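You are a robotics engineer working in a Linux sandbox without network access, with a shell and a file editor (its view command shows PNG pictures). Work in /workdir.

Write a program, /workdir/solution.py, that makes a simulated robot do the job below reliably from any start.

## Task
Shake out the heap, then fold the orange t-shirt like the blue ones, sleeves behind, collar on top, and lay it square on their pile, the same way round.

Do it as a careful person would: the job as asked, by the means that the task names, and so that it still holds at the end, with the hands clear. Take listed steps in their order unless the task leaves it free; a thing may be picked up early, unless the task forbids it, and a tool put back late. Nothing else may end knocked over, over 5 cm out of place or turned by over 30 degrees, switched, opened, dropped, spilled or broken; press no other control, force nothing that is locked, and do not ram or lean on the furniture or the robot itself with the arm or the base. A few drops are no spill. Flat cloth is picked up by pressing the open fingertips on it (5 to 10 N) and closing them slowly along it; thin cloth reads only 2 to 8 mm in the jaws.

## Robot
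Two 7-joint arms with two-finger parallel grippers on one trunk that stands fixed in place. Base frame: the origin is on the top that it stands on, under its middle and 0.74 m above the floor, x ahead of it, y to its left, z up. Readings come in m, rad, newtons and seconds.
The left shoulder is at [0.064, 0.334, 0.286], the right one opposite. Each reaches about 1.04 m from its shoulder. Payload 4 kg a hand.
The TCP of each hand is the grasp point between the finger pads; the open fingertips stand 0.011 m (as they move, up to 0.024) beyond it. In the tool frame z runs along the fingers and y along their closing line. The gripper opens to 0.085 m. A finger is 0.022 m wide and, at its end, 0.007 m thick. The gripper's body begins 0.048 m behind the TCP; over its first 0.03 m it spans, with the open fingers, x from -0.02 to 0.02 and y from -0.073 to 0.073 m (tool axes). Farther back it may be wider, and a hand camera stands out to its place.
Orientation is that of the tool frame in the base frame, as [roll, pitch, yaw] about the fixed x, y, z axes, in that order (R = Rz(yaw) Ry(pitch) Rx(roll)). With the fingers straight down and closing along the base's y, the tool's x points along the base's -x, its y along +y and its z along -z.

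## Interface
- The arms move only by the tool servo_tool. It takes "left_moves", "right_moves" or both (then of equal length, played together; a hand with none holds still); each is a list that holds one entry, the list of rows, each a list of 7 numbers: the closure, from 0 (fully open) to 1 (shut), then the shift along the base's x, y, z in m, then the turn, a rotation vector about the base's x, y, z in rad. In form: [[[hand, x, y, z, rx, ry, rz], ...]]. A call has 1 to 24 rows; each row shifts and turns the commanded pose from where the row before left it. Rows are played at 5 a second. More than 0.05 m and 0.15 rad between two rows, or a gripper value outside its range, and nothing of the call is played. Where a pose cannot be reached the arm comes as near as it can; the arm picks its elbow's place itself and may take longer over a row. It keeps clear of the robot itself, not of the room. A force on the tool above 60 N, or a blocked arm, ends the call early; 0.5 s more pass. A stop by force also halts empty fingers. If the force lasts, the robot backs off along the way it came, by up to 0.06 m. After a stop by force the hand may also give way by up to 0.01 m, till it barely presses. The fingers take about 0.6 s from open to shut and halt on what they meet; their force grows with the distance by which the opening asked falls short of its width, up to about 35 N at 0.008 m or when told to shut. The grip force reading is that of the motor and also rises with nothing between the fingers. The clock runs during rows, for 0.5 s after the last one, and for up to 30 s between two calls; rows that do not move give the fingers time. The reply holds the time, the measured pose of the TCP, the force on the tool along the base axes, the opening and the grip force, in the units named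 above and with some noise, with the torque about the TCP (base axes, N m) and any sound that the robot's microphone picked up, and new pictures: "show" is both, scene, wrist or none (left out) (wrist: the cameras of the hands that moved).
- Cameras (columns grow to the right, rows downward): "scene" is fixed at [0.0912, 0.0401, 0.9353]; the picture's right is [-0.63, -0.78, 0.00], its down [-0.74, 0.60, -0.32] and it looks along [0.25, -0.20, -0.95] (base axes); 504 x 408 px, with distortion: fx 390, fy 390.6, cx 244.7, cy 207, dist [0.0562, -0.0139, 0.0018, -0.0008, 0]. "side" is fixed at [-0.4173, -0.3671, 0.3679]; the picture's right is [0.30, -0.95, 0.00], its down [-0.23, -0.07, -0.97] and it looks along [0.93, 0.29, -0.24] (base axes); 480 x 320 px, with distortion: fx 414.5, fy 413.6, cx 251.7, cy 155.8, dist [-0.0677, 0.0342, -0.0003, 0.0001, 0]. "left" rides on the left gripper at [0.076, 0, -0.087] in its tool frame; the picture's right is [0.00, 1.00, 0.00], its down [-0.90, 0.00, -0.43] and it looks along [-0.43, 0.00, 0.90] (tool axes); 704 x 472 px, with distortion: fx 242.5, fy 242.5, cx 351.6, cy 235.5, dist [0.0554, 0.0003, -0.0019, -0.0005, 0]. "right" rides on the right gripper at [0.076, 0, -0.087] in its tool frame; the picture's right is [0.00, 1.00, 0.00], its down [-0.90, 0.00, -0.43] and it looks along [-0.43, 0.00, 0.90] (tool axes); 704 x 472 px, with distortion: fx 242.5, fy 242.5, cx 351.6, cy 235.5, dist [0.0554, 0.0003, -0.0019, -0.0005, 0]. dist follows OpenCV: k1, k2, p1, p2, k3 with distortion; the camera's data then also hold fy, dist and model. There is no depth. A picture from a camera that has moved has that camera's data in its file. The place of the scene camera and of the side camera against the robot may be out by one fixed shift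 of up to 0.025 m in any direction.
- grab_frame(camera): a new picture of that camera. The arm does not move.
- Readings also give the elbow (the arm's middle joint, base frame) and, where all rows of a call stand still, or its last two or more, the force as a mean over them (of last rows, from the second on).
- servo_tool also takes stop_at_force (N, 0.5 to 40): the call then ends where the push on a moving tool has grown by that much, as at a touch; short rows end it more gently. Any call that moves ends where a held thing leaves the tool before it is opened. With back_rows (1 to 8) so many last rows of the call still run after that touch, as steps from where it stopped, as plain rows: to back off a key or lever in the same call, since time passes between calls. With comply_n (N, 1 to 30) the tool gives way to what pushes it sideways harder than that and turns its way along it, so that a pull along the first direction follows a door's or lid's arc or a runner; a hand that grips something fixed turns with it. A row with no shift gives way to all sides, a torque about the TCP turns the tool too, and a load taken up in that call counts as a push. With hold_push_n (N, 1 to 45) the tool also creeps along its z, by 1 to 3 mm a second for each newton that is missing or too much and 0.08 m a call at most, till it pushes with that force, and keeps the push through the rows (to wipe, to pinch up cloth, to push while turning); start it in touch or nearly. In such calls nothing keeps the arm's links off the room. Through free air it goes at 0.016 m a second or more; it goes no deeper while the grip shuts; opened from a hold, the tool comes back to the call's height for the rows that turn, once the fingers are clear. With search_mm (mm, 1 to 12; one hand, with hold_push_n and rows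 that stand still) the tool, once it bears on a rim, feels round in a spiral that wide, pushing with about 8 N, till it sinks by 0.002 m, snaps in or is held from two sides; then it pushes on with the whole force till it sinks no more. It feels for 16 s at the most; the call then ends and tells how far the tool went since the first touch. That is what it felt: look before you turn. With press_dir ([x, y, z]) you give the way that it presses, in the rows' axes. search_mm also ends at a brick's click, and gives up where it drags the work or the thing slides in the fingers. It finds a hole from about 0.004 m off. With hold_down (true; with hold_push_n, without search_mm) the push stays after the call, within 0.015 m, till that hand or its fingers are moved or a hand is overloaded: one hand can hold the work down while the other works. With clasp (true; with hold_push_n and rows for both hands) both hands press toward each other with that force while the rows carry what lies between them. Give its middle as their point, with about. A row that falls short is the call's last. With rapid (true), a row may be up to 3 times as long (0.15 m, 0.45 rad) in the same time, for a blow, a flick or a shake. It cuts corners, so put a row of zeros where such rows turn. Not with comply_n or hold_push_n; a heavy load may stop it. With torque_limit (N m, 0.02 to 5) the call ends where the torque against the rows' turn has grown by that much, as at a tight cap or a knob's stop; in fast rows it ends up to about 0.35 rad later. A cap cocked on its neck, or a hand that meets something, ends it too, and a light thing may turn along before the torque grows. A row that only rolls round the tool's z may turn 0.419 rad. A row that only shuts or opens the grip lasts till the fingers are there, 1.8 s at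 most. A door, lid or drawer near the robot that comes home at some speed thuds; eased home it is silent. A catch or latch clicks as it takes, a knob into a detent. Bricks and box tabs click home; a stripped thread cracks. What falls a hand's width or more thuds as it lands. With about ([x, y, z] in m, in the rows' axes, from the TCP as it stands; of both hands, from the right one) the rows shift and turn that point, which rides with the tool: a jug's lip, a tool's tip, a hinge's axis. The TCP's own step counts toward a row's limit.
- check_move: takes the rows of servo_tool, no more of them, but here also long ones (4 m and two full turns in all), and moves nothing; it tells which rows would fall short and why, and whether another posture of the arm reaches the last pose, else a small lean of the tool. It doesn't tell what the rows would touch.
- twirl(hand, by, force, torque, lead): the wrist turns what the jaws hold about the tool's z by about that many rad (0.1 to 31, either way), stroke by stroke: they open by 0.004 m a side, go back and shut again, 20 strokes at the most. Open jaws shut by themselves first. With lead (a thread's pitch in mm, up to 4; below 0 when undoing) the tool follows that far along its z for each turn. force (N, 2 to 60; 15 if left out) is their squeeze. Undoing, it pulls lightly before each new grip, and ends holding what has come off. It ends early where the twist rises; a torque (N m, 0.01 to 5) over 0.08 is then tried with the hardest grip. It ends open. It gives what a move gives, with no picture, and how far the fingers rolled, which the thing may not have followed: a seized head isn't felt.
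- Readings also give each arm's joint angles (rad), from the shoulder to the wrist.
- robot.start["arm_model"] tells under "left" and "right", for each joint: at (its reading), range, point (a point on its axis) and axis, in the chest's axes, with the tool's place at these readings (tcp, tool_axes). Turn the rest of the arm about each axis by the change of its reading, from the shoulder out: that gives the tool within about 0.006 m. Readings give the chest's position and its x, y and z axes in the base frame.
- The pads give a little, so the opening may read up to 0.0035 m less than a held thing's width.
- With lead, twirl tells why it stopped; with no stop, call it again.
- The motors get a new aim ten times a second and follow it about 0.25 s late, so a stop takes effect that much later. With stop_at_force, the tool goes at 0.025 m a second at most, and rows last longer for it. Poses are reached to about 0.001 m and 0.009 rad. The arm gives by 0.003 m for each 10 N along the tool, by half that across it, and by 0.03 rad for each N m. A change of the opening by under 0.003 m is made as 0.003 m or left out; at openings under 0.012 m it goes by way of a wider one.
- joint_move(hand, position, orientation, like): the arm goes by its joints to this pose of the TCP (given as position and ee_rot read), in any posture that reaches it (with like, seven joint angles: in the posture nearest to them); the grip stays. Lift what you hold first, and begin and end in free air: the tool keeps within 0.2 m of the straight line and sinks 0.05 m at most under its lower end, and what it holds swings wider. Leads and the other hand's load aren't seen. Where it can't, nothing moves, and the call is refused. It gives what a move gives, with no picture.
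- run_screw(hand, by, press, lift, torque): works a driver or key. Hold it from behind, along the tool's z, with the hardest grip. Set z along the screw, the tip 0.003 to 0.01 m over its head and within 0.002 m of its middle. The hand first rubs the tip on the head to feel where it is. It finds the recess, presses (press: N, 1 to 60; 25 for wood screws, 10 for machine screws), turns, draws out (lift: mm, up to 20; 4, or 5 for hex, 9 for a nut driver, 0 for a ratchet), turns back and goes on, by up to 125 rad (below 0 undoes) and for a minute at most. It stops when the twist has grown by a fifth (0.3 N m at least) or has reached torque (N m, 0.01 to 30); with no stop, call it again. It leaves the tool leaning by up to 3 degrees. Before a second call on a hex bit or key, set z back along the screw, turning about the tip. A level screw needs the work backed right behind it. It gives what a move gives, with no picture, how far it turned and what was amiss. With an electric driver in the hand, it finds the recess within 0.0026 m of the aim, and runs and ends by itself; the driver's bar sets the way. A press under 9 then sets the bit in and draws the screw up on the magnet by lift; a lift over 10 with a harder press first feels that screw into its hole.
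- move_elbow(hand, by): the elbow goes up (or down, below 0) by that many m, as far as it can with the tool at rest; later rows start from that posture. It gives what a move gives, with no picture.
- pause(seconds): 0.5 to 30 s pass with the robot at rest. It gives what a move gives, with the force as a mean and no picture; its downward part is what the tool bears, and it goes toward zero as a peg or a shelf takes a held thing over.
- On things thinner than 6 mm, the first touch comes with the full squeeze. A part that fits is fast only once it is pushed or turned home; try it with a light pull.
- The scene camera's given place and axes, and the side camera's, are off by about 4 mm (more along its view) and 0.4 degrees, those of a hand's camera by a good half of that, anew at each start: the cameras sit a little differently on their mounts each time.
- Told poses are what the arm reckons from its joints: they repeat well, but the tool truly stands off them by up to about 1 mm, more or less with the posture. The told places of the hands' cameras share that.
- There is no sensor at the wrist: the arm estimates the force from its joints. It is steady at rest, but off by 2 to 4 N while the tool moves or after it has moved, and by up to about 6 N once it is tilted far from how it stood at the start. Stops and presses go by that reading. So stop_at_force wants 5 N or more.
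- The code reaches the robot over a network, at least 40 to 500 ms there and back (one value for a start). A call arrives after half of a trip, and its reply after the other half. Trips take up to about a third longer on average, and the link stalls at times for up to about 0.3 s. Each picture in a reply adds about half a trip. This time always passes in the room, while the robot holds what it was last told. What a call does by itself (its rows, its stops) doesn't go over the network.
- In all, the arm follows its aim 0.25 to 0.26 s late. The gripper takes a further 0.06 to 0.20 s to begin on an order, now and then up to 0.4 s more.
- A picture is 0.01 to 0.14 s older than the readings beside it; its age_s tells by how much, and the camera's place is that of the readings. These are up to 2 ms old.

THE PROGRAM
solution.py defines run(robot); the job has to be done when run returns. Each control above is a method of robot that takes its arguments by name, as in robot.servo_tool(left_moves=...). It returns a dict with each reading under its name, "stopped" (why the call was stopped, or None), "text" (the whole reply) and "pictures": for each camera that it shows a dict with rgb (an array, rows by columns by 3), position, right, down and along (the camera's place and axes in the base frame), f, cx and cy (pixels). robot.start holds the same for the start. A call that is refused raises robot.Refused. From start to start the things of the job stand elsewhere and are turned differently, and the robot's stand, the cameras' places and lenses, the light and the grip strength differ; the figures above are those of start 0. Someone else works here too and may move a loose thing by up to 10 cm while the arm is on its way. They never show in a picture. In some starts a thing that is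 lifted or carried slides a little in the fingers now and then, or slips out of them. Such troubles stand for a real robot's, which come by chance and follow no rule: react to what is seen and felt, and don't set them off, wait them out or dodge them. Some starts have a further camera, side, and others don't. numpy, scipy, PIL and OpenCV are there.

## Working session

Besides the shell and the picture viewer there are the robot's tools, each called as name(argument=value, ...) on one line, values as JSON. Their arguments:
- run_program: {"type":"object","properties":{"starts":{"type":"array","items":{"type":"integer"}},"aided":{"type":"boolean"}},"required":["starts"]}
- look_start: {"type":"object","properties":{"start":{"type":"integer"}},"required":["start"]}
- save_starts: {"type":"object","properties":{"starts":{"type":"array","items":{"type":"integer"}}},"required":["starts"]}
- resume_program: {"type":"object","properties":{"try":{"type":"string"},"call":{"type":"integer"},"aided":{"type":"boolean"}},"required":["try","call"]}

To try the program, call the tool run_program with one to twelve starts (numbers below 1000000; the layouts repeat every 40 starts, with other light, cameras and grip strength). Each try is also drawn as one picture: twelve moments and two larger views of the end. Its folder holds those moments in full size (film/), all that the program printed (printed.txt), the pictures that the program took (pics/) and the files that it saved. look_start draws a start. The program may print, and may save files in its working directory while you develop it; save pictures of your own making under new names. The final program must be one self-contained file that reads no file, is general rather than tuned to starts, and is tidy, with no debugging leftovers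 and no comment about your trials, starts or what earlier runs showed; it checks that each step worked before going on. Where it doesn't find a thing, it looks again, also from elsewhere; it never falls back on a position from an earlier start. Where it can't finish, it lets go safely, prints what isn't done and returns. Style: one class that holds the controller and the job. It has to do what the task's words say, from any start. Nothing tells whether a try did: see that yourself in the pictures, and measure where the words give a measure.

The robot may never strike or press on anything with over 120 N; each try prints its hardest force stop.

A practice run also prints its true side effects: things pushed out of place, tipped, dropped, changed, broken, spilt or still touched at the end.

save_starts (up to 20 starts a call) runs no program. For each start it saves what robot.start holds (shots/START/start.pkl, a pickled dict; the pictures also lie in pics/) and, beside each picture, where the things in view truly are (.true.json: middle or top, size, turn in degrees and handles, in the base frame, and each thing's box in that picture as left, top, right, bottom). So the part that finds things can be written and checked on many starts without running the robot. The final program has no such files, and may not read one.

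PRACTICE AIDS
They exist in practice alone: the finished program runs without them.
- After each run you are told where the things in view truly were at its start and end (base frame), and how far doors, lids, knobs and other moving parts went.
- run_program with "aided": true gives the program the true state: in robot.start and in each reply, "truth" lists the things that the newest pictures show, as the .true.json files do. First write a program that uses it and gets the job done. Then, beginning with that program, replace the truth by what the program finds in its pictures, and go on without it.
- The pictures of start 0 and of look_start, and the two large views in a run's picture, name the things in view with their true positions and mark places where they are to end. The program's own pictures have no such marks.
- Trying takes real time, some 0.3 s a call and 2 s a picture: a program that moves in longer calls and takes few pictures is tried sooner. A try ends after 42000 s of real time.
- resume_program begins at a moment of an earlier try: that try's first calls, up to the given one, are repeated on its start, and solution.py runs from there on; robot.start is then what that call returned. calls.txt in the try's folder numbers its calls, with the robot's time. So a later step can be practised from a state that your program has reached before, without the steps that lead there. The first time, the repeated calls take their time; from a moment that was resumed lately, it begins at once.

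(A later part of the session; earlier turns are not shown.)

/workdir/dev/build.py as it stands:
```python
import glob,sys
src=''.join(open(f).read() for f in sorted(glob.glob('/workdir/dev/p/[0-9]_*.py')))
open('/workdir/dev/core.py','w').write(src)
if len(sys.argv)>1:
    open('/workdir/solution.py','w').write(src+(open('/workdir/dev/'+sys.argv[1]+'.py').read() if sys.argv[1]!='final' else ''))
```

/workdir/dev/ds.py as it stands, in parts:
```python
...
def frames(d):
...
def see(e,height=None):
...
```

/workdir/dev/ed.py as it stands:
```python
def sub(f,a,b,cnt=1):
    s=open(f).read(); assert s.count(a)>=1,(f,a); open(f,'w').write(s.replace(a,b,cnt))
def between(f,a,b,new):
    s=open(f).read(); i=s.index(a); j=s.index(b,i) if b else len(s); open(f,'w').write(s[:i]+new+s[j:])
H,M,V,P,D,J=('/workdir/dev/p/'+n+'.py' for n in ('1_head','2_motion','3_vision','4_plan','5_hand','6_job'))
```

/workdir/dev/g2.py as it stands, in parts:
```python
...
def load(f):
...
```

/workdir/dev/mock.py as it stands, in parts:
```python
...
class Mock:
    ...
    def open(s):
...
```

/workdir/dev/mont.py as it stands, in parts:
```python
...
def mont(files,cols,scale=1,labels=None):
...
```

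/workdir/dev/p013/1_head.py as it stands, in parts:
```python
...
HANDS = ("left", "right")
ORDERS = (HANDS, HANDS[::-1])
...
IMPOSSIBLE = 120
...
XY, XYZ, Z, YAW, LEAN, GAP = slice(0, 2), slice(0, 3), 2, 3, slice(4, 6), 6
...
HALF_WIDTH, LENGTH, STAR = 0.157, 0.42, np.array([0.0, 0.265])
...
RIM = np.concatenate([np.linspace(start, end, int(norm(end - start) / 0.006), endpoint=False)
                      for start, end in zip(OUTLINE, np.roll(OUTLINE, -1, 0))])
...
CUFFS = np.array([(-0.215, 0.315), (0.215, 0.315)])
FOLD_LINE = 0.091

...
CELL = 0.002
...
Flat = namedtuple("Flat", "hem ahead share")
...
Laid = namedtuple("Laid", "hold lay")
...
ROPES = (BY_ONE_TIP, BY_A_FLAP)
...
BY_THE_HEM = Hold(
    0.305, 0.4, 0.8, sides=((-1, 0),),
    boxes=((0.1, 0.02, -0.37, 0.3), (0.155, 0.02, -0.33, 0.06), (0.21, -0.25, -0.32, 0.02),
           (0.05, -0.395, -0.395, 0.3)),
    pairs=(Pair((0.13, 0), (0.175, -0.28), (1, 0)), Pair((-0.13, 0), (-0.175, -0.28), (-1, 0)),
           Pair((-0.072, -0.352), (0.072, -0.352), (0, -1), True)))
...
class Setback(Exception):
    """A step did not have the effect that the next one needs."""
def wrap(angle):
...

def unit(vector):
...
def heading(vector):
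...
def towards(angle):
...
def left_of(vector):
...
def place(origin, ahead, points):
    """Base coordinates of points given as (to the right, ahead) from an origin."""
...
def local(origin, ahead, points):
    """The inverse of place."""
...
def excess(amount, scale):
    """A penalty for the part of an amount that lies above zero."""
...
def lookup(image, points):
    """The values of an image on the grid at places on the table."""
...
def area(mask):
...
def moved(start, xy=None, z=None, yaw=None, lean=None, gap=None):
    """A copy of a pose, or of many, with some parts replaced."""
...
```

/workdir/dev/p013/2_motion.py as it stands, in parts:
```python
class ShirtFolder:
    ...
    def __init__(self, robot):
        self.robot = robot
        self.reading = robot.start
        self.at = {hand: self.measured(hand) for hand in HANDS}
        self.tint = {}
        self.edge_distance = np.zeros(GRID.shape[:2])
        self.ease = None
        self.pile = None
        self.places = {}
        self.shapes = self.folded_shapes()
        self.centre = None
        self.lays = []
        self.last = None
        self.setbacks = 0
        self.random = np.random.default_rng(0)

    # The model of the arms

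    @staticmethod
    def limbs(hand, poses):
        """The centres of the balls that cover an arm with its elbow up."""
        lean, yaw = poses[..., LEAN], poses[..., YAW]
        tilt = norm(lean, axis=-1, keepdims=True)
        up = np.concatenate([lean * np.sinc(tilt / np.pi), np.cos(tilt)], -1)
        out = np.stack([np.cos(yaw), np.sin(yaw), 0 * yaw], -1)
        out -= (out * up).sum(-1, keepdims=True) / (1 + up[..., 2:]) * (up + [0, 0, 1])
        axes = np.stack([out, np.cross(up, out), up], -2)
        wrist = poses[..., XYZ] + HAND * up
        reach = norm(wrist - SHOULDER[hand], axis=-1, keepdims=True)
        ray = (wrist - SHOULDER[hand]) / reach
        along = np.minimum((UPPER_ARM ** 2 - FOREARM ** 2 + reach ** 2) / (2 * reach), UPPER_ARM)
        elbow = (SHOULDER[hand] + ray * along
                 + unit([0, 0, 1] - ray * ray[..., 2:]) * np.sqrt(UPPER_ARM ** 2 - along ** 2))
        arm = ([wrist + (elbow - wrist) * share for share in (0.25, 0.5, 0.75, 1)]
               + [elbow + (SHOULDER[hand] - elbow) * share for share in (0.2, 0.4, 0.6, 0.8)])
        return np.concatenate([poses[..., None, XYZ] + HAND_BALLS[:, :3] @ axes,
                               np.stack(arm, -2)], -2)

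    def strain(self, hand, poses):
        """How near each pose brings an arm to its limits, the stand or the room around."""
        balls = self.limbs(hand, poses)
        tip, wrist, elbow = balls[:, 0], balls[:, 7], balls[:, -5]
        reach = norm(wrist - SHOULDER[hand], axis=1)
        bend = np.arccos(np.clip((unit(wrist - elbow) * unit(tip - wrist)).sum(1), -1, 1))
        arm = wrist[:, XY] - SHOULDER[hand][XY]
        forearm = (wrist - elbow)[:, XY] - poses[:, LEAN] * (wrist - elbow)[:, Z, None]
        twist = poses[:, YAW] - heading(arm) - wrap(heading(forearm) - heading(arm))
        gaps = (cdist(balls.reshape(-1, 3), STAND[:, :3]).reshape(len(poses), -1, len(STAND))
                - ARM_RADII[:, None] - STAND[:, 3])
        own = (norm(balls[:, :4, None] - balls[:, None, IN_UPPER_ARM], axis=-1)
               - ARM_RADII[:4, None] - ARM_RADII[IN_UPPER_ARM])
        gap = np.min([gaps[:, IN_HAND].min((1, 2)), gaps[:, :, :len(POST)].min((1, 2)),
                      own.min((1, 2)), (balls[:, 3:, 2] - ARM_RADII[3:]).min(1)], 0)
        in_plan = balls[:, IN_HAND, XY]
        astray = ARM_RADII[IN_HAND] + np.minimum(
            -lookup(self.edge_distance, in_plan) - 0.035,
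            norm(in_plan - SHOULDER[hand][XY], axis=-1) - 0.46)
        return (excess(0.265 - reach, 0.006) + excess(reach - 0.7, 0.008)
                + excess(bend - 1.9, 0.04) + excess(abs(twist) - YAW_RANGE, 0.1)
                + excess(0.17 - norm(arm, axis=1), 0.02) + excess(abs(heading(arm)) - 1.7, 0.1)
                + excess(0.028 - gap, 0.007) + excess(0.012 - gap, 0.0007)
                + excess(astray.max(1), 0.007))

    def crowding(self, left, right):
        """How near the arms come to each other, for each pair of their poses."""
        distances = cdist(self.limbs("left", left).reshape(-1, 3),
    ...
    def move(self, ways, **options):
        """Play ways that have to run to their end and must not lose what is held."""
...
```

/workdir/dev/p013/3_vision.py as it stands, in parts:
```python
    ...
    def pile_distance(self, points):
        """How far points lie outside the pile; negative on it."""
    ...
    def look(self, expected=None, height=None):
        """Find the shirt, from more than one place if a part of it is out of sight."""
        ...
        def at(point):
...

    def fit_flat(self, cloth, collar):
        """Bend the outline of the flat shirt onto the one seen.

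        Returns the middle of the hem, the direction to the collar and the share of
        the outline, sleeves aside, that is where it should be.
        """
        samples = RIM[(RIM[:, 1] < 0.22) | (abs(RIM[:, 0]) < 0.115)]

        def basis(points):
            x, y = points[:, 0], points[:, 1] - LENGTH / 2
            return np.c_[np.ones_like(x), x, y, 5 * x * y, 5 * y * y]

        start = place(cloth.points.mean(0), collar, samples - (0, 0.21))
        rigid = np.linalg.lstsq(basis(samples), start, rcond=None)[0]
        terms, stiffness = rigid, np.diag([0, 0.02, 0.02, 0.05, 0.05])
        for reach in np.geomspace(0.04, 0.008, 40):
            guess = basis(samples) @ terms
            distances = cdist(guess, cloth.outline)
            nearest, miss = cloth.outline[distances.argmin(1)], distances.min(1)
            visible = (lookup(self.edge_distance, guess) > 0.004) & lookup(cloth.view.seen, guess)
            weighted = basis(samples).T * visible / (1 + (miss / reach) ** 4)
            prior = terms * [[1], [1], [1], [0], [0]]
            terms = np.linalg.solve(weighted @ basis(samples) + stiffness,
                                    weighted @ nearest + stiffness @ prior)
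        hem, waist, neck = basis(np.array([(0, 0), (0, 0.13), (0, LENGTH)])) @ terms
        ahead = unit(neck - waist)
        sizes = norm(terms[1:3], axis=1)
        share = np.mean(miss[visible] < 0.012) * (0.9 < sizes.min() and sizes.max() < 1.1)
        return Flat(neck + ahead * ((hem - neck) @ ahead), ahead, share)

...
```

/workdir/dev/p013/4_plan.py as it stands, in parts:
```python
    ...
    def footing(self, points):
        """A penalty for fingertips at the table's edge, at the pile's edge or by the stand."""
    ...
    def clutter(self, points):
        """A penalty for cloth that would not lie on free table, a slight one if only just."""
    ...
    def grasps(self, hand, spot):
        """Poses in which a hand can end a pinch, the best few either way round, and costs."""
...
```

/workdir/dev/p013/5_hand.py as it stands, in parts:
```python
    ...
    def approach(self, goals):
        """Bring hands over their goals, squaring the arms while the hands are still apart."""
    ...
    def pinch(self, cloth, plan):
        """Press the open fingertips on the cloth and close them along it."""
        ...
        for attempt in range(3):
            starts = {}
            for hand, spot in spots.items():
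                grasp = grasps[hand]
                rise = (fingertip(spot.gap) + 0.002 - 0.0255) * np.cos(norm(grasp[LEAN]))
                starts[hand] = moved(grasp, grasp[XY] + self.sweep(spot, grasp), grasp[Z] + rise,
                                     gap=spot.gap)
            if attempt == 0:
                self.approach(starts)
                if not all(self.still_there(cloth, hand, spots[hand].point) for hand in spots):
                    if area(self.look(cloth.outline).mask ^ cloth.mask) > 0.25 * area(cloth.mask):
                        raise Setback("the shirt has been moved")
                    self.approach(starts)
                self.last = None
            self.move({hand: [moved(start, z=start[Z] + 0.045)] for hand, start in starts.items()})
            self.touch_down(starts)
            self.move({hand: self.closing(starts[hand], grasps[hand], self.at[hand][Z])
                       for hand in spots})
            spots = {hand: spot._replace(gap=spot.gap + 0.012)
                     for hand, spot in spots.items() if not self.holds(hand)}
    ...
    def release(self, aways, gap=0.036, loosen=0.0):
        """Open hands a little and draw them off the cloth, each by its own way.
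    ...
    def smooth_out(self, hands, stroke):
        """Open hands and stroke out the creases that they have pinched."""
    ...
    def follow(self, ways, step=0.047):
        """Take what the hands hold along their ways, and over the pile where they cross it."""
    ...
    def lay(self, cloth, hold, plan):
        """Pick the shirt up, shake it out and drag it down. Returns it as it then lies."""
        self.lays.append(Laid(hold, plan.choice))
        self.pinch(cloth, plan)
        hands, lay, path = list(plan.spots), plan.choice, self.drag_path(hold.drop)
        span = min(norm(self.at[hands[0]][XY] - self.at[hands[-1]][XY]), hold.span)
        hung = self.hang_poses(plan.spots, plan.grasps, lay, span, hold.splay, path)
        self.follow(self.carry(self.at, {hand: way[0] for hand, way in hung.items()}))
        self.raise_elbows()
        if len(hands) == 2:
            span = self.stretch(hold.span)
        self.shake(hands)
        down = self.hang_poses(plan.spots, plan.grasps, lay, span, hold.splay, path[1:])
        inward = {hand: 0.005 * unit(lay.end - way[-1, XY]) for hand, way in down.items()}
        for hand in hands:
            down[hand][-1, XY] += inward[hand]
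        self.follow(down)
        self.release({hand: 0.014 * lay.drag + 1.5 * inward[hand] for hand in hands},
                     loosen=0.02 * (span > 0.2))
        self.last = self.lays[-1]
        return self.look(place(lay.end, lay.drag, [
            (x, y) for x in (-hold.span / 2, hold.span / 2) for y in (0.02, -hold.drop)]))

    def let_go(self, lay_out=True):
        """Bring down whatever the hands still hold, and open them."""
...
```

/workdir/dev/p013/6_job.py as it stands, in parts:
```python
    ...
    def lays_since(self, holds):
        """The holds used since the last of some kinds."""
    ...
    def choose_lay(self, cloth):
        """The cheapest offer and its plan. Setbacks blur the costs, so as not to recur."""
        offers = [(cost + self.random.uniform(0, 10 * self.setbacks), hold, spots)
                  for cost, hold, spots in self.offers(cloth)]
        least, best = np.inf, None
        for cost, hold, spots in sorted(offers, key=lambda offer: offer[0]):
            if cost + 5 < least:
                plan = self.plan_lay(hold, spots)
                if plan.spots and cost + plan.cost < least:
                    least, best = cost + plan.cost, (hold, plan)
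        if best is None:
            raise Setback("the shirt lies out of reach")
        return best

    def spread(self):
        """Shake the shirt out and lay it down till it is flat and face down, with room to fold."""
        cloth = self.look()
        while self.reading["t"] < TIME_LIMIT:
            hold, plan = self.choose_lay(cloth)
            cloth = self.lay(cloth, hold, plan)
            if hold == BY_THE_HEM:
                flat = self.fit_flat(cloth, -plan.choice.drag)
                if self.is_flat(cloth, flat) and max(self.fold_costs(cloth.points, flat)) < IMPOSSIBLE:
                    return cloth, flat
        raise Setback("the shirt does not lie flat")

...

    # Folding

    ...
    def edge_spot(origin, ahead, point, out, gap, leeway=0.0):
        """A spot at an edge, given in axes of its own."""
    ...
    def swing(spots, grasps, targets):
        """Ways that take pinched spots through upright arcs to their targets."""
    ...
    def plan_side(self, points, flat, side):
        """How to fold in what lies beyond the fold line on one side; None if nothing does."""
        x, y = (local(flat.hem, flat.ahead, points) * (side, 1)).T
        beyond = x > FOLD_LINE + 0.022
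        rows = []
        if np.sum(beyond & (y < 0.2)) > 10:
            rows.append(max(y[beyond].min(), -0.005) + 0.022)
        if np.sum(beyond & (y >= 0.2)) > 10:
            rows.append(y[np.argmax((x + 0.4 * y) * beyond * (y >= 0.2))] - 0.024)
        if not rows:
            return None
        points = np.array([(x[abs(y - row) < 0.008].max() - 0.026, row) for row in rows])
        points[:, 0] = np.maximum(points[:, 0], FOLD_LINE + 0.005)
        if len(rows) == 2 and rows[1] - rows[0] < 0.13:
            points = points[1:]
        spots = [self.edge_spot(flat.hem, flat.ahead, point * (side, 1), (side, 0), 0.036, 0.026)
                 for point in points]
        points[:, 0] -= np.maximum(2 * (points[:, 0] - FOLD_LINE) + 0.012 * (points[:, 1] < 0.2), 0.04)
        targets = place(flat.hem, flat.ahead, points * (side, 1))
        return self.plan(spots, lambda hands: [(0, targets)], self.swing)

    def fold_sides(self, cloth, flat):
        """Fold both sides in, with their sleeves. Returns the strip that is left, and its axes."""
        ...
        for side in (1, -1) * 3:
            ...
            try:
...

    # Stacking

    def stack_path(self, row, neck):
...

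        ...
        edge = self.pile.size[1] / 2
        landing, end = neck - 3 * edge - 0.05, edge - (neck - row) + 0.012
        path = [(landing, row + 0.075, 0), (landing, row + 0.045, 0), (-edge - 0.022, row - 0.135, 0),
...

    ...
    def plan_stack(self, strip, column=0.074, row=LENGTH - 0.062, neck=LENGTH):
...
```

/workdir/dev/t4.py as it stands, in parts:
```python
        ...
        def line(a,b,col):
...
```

View /workdir/v/a.png

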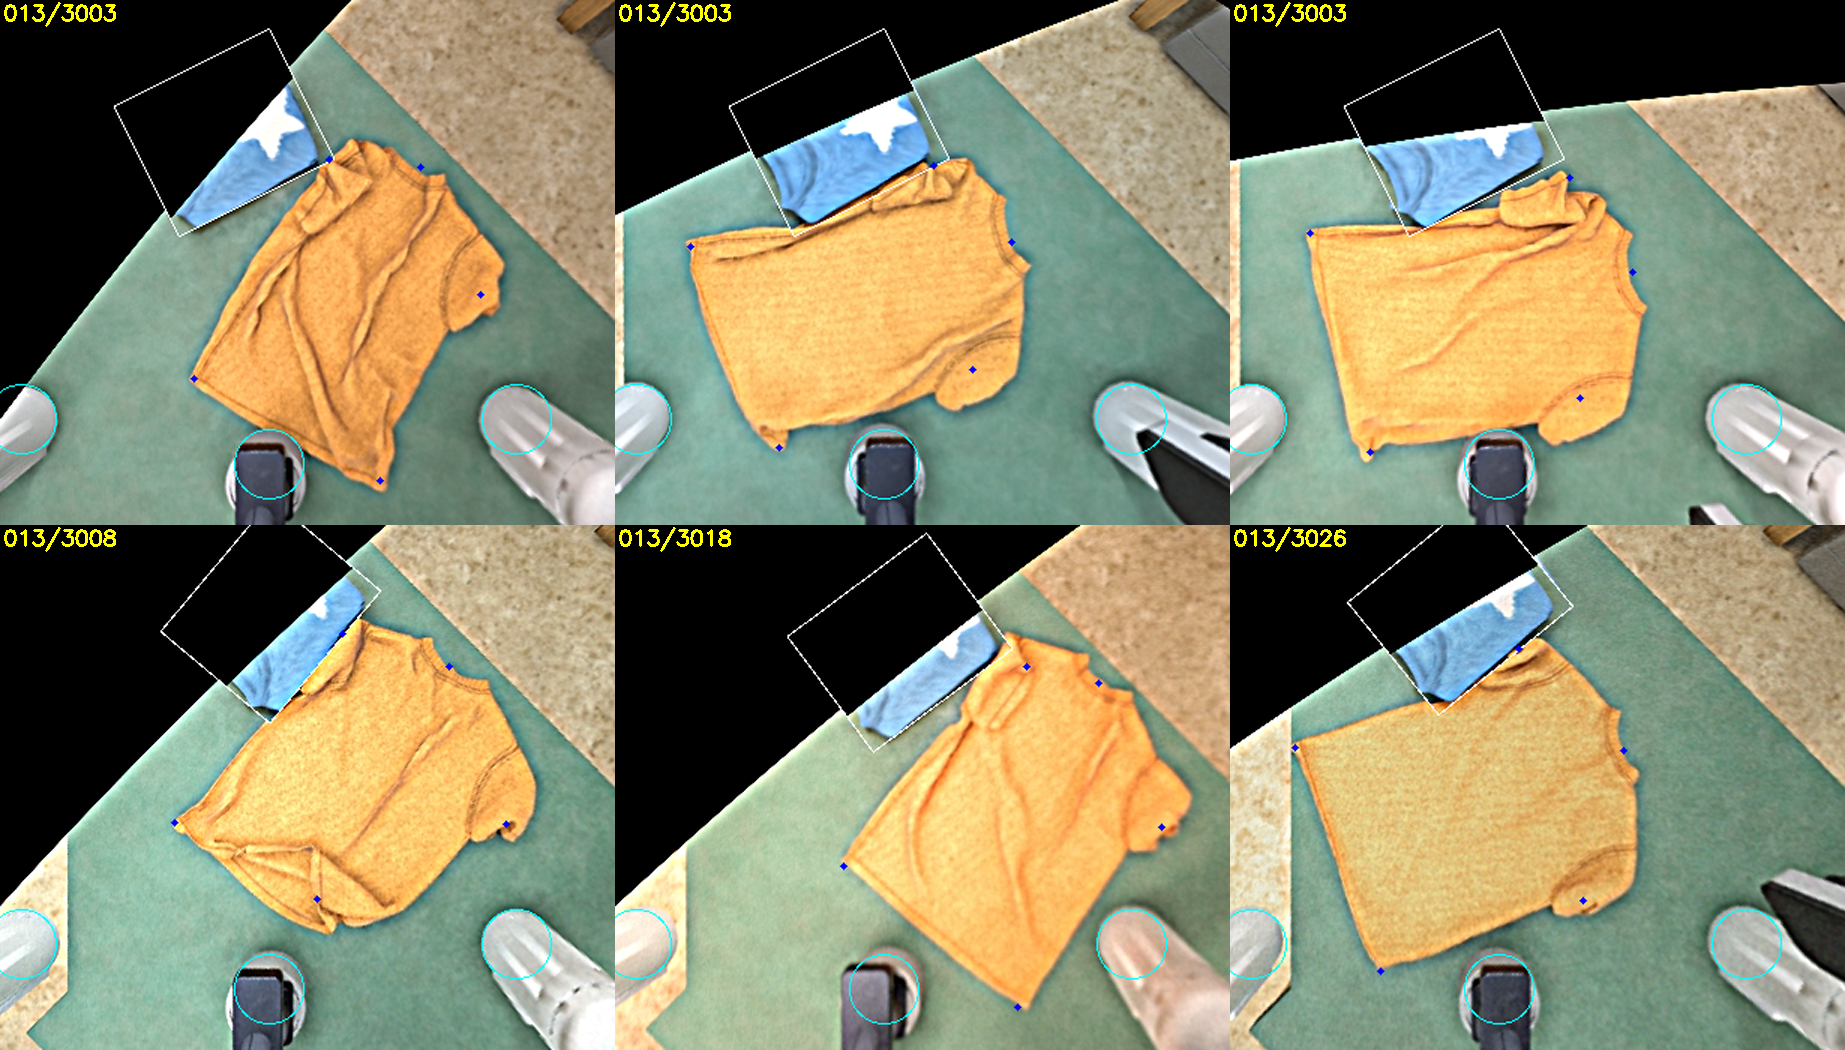

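```bash
cd /workdir/dev; cat > e14.py <<'EOF'
from ed import *
sub(H,'FOLD_LINE = 0.091','FOLD_LINE = 0.089')
sub(M if 'self.last = None' in open(M).read() else H,'        self.last = None\n','        self.last = None\n        self.missed = []\n')

# vision: the fit leaves out a side that the pile pushes in
sub(V,'''        Returns the middle of the hem, the direction to the collar and the share of
        the outline, sleeves aside, that is where it should be.
        """
        samples = RIM[(RIM[:, 1] < 0.22) | (abs(RIM[:, 0]) < 0.115)]
''','''        Returns the middle of the hem, the direction to the collar and the share of the
        outline that is where it should be, but for the sleeves and a side against the pile.
        """
        samples = RIM[(RIM[:, 1] < 0.22) | (abs(RIM[:, 0]) < 0.115)]
        if self.meets_pile(cloth):
            side = self.free_side(cloth.points.mean(0), collar)
            samples = samples[(samples[:, 0] * side > -0.06) | (samples[:, 1] < 0.03)]
''')
sub(V,'''    def fit_flat(self''','''    def meets_pile(self, cloth):
        return self.pile_distance(cloth.outline).min() < 0.02

    def free_side(self, middle, ahead):
        """1 or -1 as the right or the left side of the shirt is turned away from the pile."""
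        return 1 if local(middle, ahead, self.pile.centre)[0] < 0 else -1

    def fit_flat(self''')
between(V,'    @staticmethod\n    def fit_strip','','''    @staticmethod
    def side_edge(cloth, flat, side, rows, width=0.008):
        """How far out the shirt reaches on one side, around each of some rows."""
        x, y = local(flat.hem, flat.ahead, cloth.points).T
        return np.array([(side * x)[abs(y - row) < width].max() for row in rows])

    def fit_fold(self, cloth, flat, side):
        """The axes of the shirt, from the edge of a side that is folded in."""
        rows = np.linspace(0.05, 0.33, 8)
        slope, offset = np.polyfit(rows, self.side_edge(cloth, flat, side, rows, 0.016), 1)
        if abs(slope) > 0.2 or abs(offset + 0.2 * slope - FOLD_LINE) > 0.04:
            raise Setback("a side is not folded in straight")
        return Flat(place(flat.hem, flat.ahead, (side * (offset - FOLD_LINE), 0)),
                    unit(place(0, flat.ahead, (side * slope, 1))), flat.share)

    def fit_strip(self, cloth, flat):
        """The axes of the shirt with its sides folded in, and the share of it that is even."""
        y = local(flat.hem, flat.ahead, cloth.points)[:, 1]
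        rows = np.linspace(y.min() + 0.04, y.max() - 0.07, 14)
        right, left = (self.side_edge(cloth, flat, side, rows, 0.004) for side in (1, -1))
        slope, offset = np.polyfit(rows, (right - left) / 2, 1)
        hem = np.percentile(y, 2) - 0.004
        even = abs(right + left - 2 * FOLD_LINE) < 0.029
        return Flat(place(flat.hem, flat.ahead, (offset + slope * hem, hem)),
                    unit(place(0, flat.ahead, (slope, 1))),
                    even.mean() * (abs(y.max() - hem - LENGTH) < 0.04))

    def overhang(self, hand, flat, side):
        """How far outside the fold line the fold lies, beside the hand that is making it."""
        view = self.view(hand, 0.013)
        rows = local(flat.hem, flat.ahead, self.at[hand][XY])[1] + np.arange(-0.07, 0.071, 0.01)
        columns = np.arange(0.05, 0.17, CELL)
        found = []
        for row in rows[(rows > 0.015) & (rows < 0.355)]:
            cells = place(flat.hem, flat.ahead, np.c_[side * columns, np.full(len(columns), row)])
            edge = columns[lookup(view.orange, cells)].max(initial=0)
            if edge and lookup(view.table, cells)[columns < edge + 0.014].any():
                found.append(edge - FOLD_LINE)
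        return np.median(found) if len(found) > 1 else None
''')

# hand
sub(D,'''                    self.approach(starts)
                self.last = None
            self.move({hand: [moved(start, z=start[Z] + 0.045)] for hand, start in starts.items()})
''','''                    self.approach(starts)
            self.move({hand: [moved(start, z=start[Z] + 0.045)] for hand, start in starts.items()})
            self.last = None
''')
sub(D,'''                        raise Setback("the shirt has been moved")''','''                        self.last = None
                        raise Setback("the shirt has been moved")''')
sub(D,'''        self.pinch(cloth, plan)
        hands, lay, path''','''        self.missed += [spot.point for spot in plan.spots.values()]
        self.pinch(cloth, plan)
        self.missed.clear()
        hands, lay, path''')

# job
sub(J,'''        """The cheapest offer and its plan. Setbacks blur the costs, so as not to recur."""
        offers = [(cost + self.random.uniform(0, 10 * self.setbacks), hold, spots)
                  for cost, hold, spots in self.offers(cloth)]
''','''        """The cheapest offer and its plan.

        So that setbacks do not recur, they blur the costs and add to those of missed spots.
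        """
        offers = []
        for cost, hold, spots in self.offers(cloth):
            cost += 100 * any(norm(spot.point - point) < 0.03 for spot in spots for point in self.missed)
            offers.append((cost + self.random.uniform(0, 10 * self.setbacks), hold, spots))
''')
between(J,'                if self.is_flat(cloth, flat) and','    # Folding','''                side = self.free_side(cloth.points.mean(0), flat.ahead)
                if (self.is_flat(cloth, flat, side)
                        and self.fold_costs(cloth.points, flat, [side])[0] < IMPOSSIBLE):
                    return cloth, flat, side
        raise Setback("the shirt does not lie flat")

    def is_flat(self, cloth, flat, side):
        """Whether the shirt lies face down with its sleeves out, judged less strictly in time.

        The side that is not the free one may lean on the pile.
        """
        leniency = min(self.lays_since(ROPES).count(BY_THE_HEM) - 1, 3)
        x = side * local(flat.hem, flat.ahead, cloth.points)[:, 0]
        return (area(cloth.star) < 0.0003 and flat.share > 0.94 - 0.03 * leniency
                and min(x.max(), 0.025 * self.meets_pile(cloth) - x.min()) > 0.16 - 0.002 * leniency)

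    def fold_costs(self, points, flat, sides=(1, -1)):
        """The costs of folding in sides of a flat shirt, and of stacking it."""
        plans = [self.plan_side(points, flat, side) for side in sides] + [self.plan_stack(flat)]
        return [plan.cost if plan else IMPOSSIBLE for plan in plans]

''')
sub(J,'''        """How to fold in what lies beyond the fold line on one side; None if nothing does."""''',
'''        """How to fold in what lies beyond the fold line on one side; None if nothing does.

        The targets fall a little short, since a fold can be drawn in but not pushed out.
        """''')
sub(J,'beyond = x > FOLD_LINE + 0.022','beyond = x > FOLD_LINE + 0.026')
sub(J,'''(side, 0), 0.036, 0.026)
                 for point in points]
        points[:, 0] -= np.maximum(2 * (points[:, 0] - FOLD_LINE) + 0.012 * (points[:, 1] < 0.2), 0.04)''',
'''(side, 0), 0.036, 0.013)
                 for point in points]
        points[:, 0] -= np.maximum(2 * (points[:, 0] - FOLD_LINE) - 0.025 + 0.02 * (points[:, 1] < 0.2),
                                   0.025)''')
between(J,'    def fold_sides(self','    # Stacking','''    def draw_in(self, hands, flat, side):
        """Move what the hands hold inward till the fold lies on the fold line."""
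        for unseen in (0.008, 0):
            overhangs = [self.overhang(hand, flat, side) for hand in hands]
            steps = np.clip([2 * (unseen if each is None else each) for each in overhangs], 0, 0.045)
            if steps.max() < 0.007:
                return
            self.follow({hand: [moved(self.at[hand], self.at[hand][XY] + step * side * left_of(flat.ahead))]
                         for hand, step in zip(hands, steps)})

    def look_at_flat(self, flat):
        """Find the shirt, and make sure that its middle still lies where it should."""
        cloth = self.look(place(flat.hem, flat.ahead, [(0, 0), (0, LENGTH)]))
        middle = list(itertools.product((-0.05, 0, 0.05), np.linspace(0.03, 0.35, 8)))
        if lookup(cloth.mask, place(flat.hem, flat.ahead, middle)).mean() < 0.85:
            raise Setback("the shirt no longer lies flat")
        return cloth

    def fold_side(self, cloth, flat, side):
        """Fold one side in, with its sleeve, till nothing of it is left outside."""
        for _ in range(3):
            plan = self.plan_side(cloth.points, flat, side)
            if plan is None:
                break
            self.pinch(cloth, plan)
            try:
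                self.follow(self.swing(plan.spots, self.at, plan.choice))
                self.draw_in(plan.spots, flat, side)
                self.smooth_out(plan.spots, 0.016 * side * left_of(flat.ahead))
            except Setback:
                self.let_go(lay_out=False)
            cloth = self.look_at_flat(flat)
        return cloth

    @staticmethod
    def slide(spots, grasps, choice):
        """Ways that draw the shirt along the table from one set of axes to another."""
        flat, goal = choice
        shares, rises = np.array([(0.05, 0.008), (0.5, 0.01), (0.95, 0.01), (1, 0.005)]).T
        ways = {}
        for hand in spots:
            grasp = grasps[hand]
            end = moved(grasp, place(goal.hem, goal.ahead, local(flat.hem, flat.ahead, grasp[XY])),
                        yaw=grasp[YAW] + wrap(heading(goal.ahead) - heading(flat.ahead)))
            ways[hand] = moved(grasp + np.outer(shares, end - grasp), z=grasp[Z] + rises)
        return ways

    def plan_slide(self, cloth, flat, side):
        """How to draw the shirt away from the pile by the side that is folded in."""
        outline = np.c_[side * np.minimum(RIM[:, 0], FOLD_LINE), RIM[:, 1]]
        rows = np.array([0.085, 0.3])
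        held = np.c_[side * (self.side_edge(cloth, flat, side, rows) - 0.026), rows]
        options = []
        for distance, slant, turn in itertools.product(
                np.arange(0.03, 0.14, 0.02), (-0.4, -0.2, 0, 0.2, 0.4), np.linspace(-0.24, 0.24, 7)):
            ahead = towards(heading(flat.ahead) + turn)
            middle = place(flat.hem, flat.ahead, (side * distance, 0.2 + slant * distance))
            goal = Flat(middle - 0.2 * ahead, ahead, flat.share)
            points, ends = (place(goal.hem, goal.ahead, part) for part in (outline, held))
            if abs(turn) * 0.2 < distance:
                cost = (excess(0.035 - self.pile_distance(points).min(), 0.012)
                        + self.clutter(points).max() + self.footing(ends).sum()
                        + 150 * distance ** 2 + 8 * slant ** 2 + 40 * turn ** 2)
                ease = min(sum(lookup(self.ease[hand][0], end) for hand, end in zip(order, ends))
                           for order in ORDERS)
                options.append((cost + ease, cost, goal, points))
        options.sort(key=lambda option: option[0])
        choices = [(cost + np.minimum(self.fold_costs(points, goal, [-side]), 40).sum(), (flat, goal))
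                   for _, cost, goal, points in options[:24:2]]
        spots = [self.edge_spot(flat.hem, flat.ahead, point, (side, 0), 0.036) for point in held]
        return self.plan(spots, lambda hands: choices, self.slide)

    def make_room(self, cloth, flat, side):
        """Draw the shirt clear of the pile, which also pulls its other side flat."""
        plan = self.plan_slide(cloth, flat, side)
        if plan.spots is None:
            return cloth, flat
        self.pinch(cloth, plan)
        self.follow(self.slide(plan.spots, self.at, plan.choice), step=0.025)
        flat = plan.choice[1]
        self.release(dict.fromkeys(plan.spots, -0.015 * side * left_of(flat.ahead)))
        cloth = self.look_at_flat(flat)
        return cloth, self.fit_fold(cloth, flat, side)

    def fold_sides(self, cloth, flat, side):
        """Fold both sides in, the free one first. Returns the strip that is left, and its axes."""
        cloth = self.fold_side(cloth, flat, side)
        flat = self.fit_fold(cloth, flat, side)
        if self.meets_pile(cloth):
            cloth, flat = self.make_room(cloth, flat, side)
        cloth = self.fold_side(cloth, flat, -side)
        strip = self.fit_strip(cloth, flat)
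        if strip.share < 0.85 or area(cloth.star) > 0.001:
            raise Setback("the sides are not folded in evenly")
        return cloth, strip

''')
sub(J,'neck - 3 * edge - 0.05, edge','neck - 3 * edge - 0.038, edge')
EOF
python3 e14.py && cd .. && python3 dev/build.py dbg && cat dev/m9.py && python3 - <<'EOF'
import glob,pickle
n=0
for d in sorted(glob.glob('/workdir/runs/0*_start*')):
    try: H=pickle.load(open(d+'/hist.pkl','rb'))
    except Exception: continue
    last={}; k=0
    for i,e in enumerate(H):
        if len(e)<3: continue
        kk,kw,r=e[:3]
        last={**last,**r}
        if kk=='grab_frame' and kw['camera'] in('left','right') and last.get(kw['camera']+'_position',[0,0,1])[2]<.07: k+=1
    if k: print(d,k)
EOF
```

```text
"""hem lays in the shirt's axes"""
from ds import *
T=[]
for run in sys.argv[1:]:
  for d in sorted(glob.glob(f'/workdir/runs/{run}_start*')):
    log=open(d+'/log.txt').read(); fr={e['n']:e for e in frames(d)}
    for m in re.finditer(r'LAY (flat|swap) \S+ \((\[.*?\]), (-?\d+), (-?\d)\)',log):
        lk=re.search(r'#(\d+)\] looked (\w+)',log[m.end():])
        if not lk or lk[2]!=m[1]: continue
        e=fr[int(lk[1])]; v=see(e); c=cloth(v); f=F.fit_flat(c,-towards(np.radians(int(m[3]))))
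        u,w=np.meshgrid(np.linspace(-.26,.26,260),np.linspace(.46,-.04,250)); Q=place(f.hem,f.ahead,np.dstack([u,w]))
        im=lookup(v.rgb,Q)[...,::-1].copy(); cv2.polylines(im,[np.int32(np.c_[130+500*OUTLINE[:,0],230-500*OUTLINE[:,1]])],True,(255,255,255),1)
        x,y=local(f.hem,f.ahead,c.points).T; a=[np.sum((s*x>.135)&(y>.29))*4e-2 for s in(-1,1)]
        cv2.putText(im,f'{d[-4:]} {f.share:.2f}',(3,14),0,.5,(0,255,255),2); cv2.putText(im,f'{x.min():.3f} {x.max():.3f} {a[0]:.0f} {a[1]:.0f}',(3,200),0,.5,(255,0,0),2); T.append(im)
cv2.imwrite('/workdir/v/a.png',mont(T,7,1))
```

```bash
cd /workdir/dev; cat > n3.py <<'EOF'
"""effective silhouette height of folded edges, from hover views"""
from ds import *
T=[]
for run in ('012','013'):
  for d in sorted(glob.glob(f'/workdir/runs/{run}_start*')):
    log=open(d+'/log.txt').read(); m=re.search(r'#(\d+)\] looked side(?:(?!looked).)*?strip \[ ?(\S+) +(\S+) *\] (\S+) (\S+)',log,re.S)
    if not m or float(m[5])<.9: continue
    fr=frames(d); n=int(m[1]); fl=Flat(np.array([float(m[2]),float(m[3])]),towards(np.radians(float(m[4]))),1)
    top=cloth(see([e for e in fr if e['n']==n][0],.01)); es=[e for e in fr if e['n']>n and e['cam'] in HANDS and e['r'][e['cam']+'_position'][2]<.15][:2]
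    for e in es:
        v=see(e,0.); eye=np.array(_r_pic['position']) if False else np.array(load(e['f'])['position']); ex=local(fl.hem,fl.ahead,eye[:2]); side=-1 if ex[0]>0 else 1
        out=[]
        for row in (.1,.16,.22,.26,.3,.33):
            cols=np.arange(.03,.2,.001); cells=place(fl.hem,fl.ahead,np.c_[side*cols,np.full(len(cols),row)])
            edge=cols[lookup(v.orange,cells)].max(initial=0)
            if edge and lookup(v.table,cells)[cols<edge+.014].any():
                t=cols[lookup(top.mask,cells)].max(initial=0); out.append('%4.0f'%(1000*eye[2]*(edge-t)/(edge-side*ex[0])))
            else: out.append('   -')
        print(d[-4:],e['cam'][0],ex.round(2),eye[2].round(2),*out)
        if len(T)<4: T.append(load(e['f'])['rgb'][...,::-1])
cv2.imwrite('/workdir/v/b.png',mont(T,2,1))
EOF
python3 n3.py; python3 - <<'EOF'
s=open('/workdir/dev/m9.py').read()
s=s.replace("f'{d[-4:]} {f.share:.2f}',(3,14),0,.5,(0,255,255),2)","f'{d[-4:]} {f.share:.2f} {ok}',(3,14),0,.5,(0,255,255) if ok else (0,0,255),2)").replace("        u,w=","        F.lays=[Laid(BY_THE_HEM,None)]; ok=F.is_flat(c,f,F.free_side(c.points.mean(0),f.ahead))\n        u,w=")
open('/workdir/dev/m9.py','w').write(s)
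EOF
python3 m9.py 011 012 013
```

```text
2001 l [-0.15  0.41] 0.2   12   11    -    -    -   13
2001 r [0.15 0.39] 0.21    -    3    2    3    5    -
2004 l [-0.14  0.45] 0.2    -    -    -   11   14   12
2004 r [0.14 0.41] 0.21    9   11    -    -    -    -
2007 l [-0.15  0.42] 0.2   13   15   17    -    -    -
2007 r [0.14 0.41] 0.21   11    9    2    -    -    -
2012 l [-0.15  0.4 ] 0.2   11    -    -    -    -   16
2012 r [0.14 0.4 ] 0.21    5   -1    -    -    -    -
2013 l [-0.16  0.41] 0.2   10   10    -    -    -    -
2013 r [0.14 0.41] 0.21   14   13    -    -    -    -
2022 l [-0.15  0.4 ] 0.2   16   12   12    -    -   14
2022 r [0.14 0.4 ] 0.21   22    -    -    -    -   14
2027 l [-0.15  0.42] 0.2    8   11    -    -    -    -
2027 r [0.15 0.4 ] 0.21    -    7    7    7    -    -
2030 l [-0.16  0.4 ] 0.2   13    8    -    -    -    -
2030 r [0.02 0.4 ] 0.22    -    -    8    0    4    4
3006 l [-0.16  0.38] 0.19   17   14   15    -   18   17
3006 r [0.12 0.4 ] 0.21    -    -    -   13   14    8
3008 l [-0.16  0.37] 0.2   22    -    -    -   12   12
3008 r [0.01 0.36] 0.21    -    -    -    -    -    -
3011 l [-0.15  0.39] 0.2    8    -    -    -    7   13
3011 r [0.16 0.39] 0.2    8    -    -    -    7    7
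3016 l [-0.17  0.4 ] 0.18   14   13   16    -    -   21
3016 r [0.14 0.38] 0.21    -    4    2    -    -    -
3018 l [-0.16  0.39] 0.2   14    -    -    -   13   14
3018 r [0.14 0.4 ] 0.21    -    -    -   13   15   14
```

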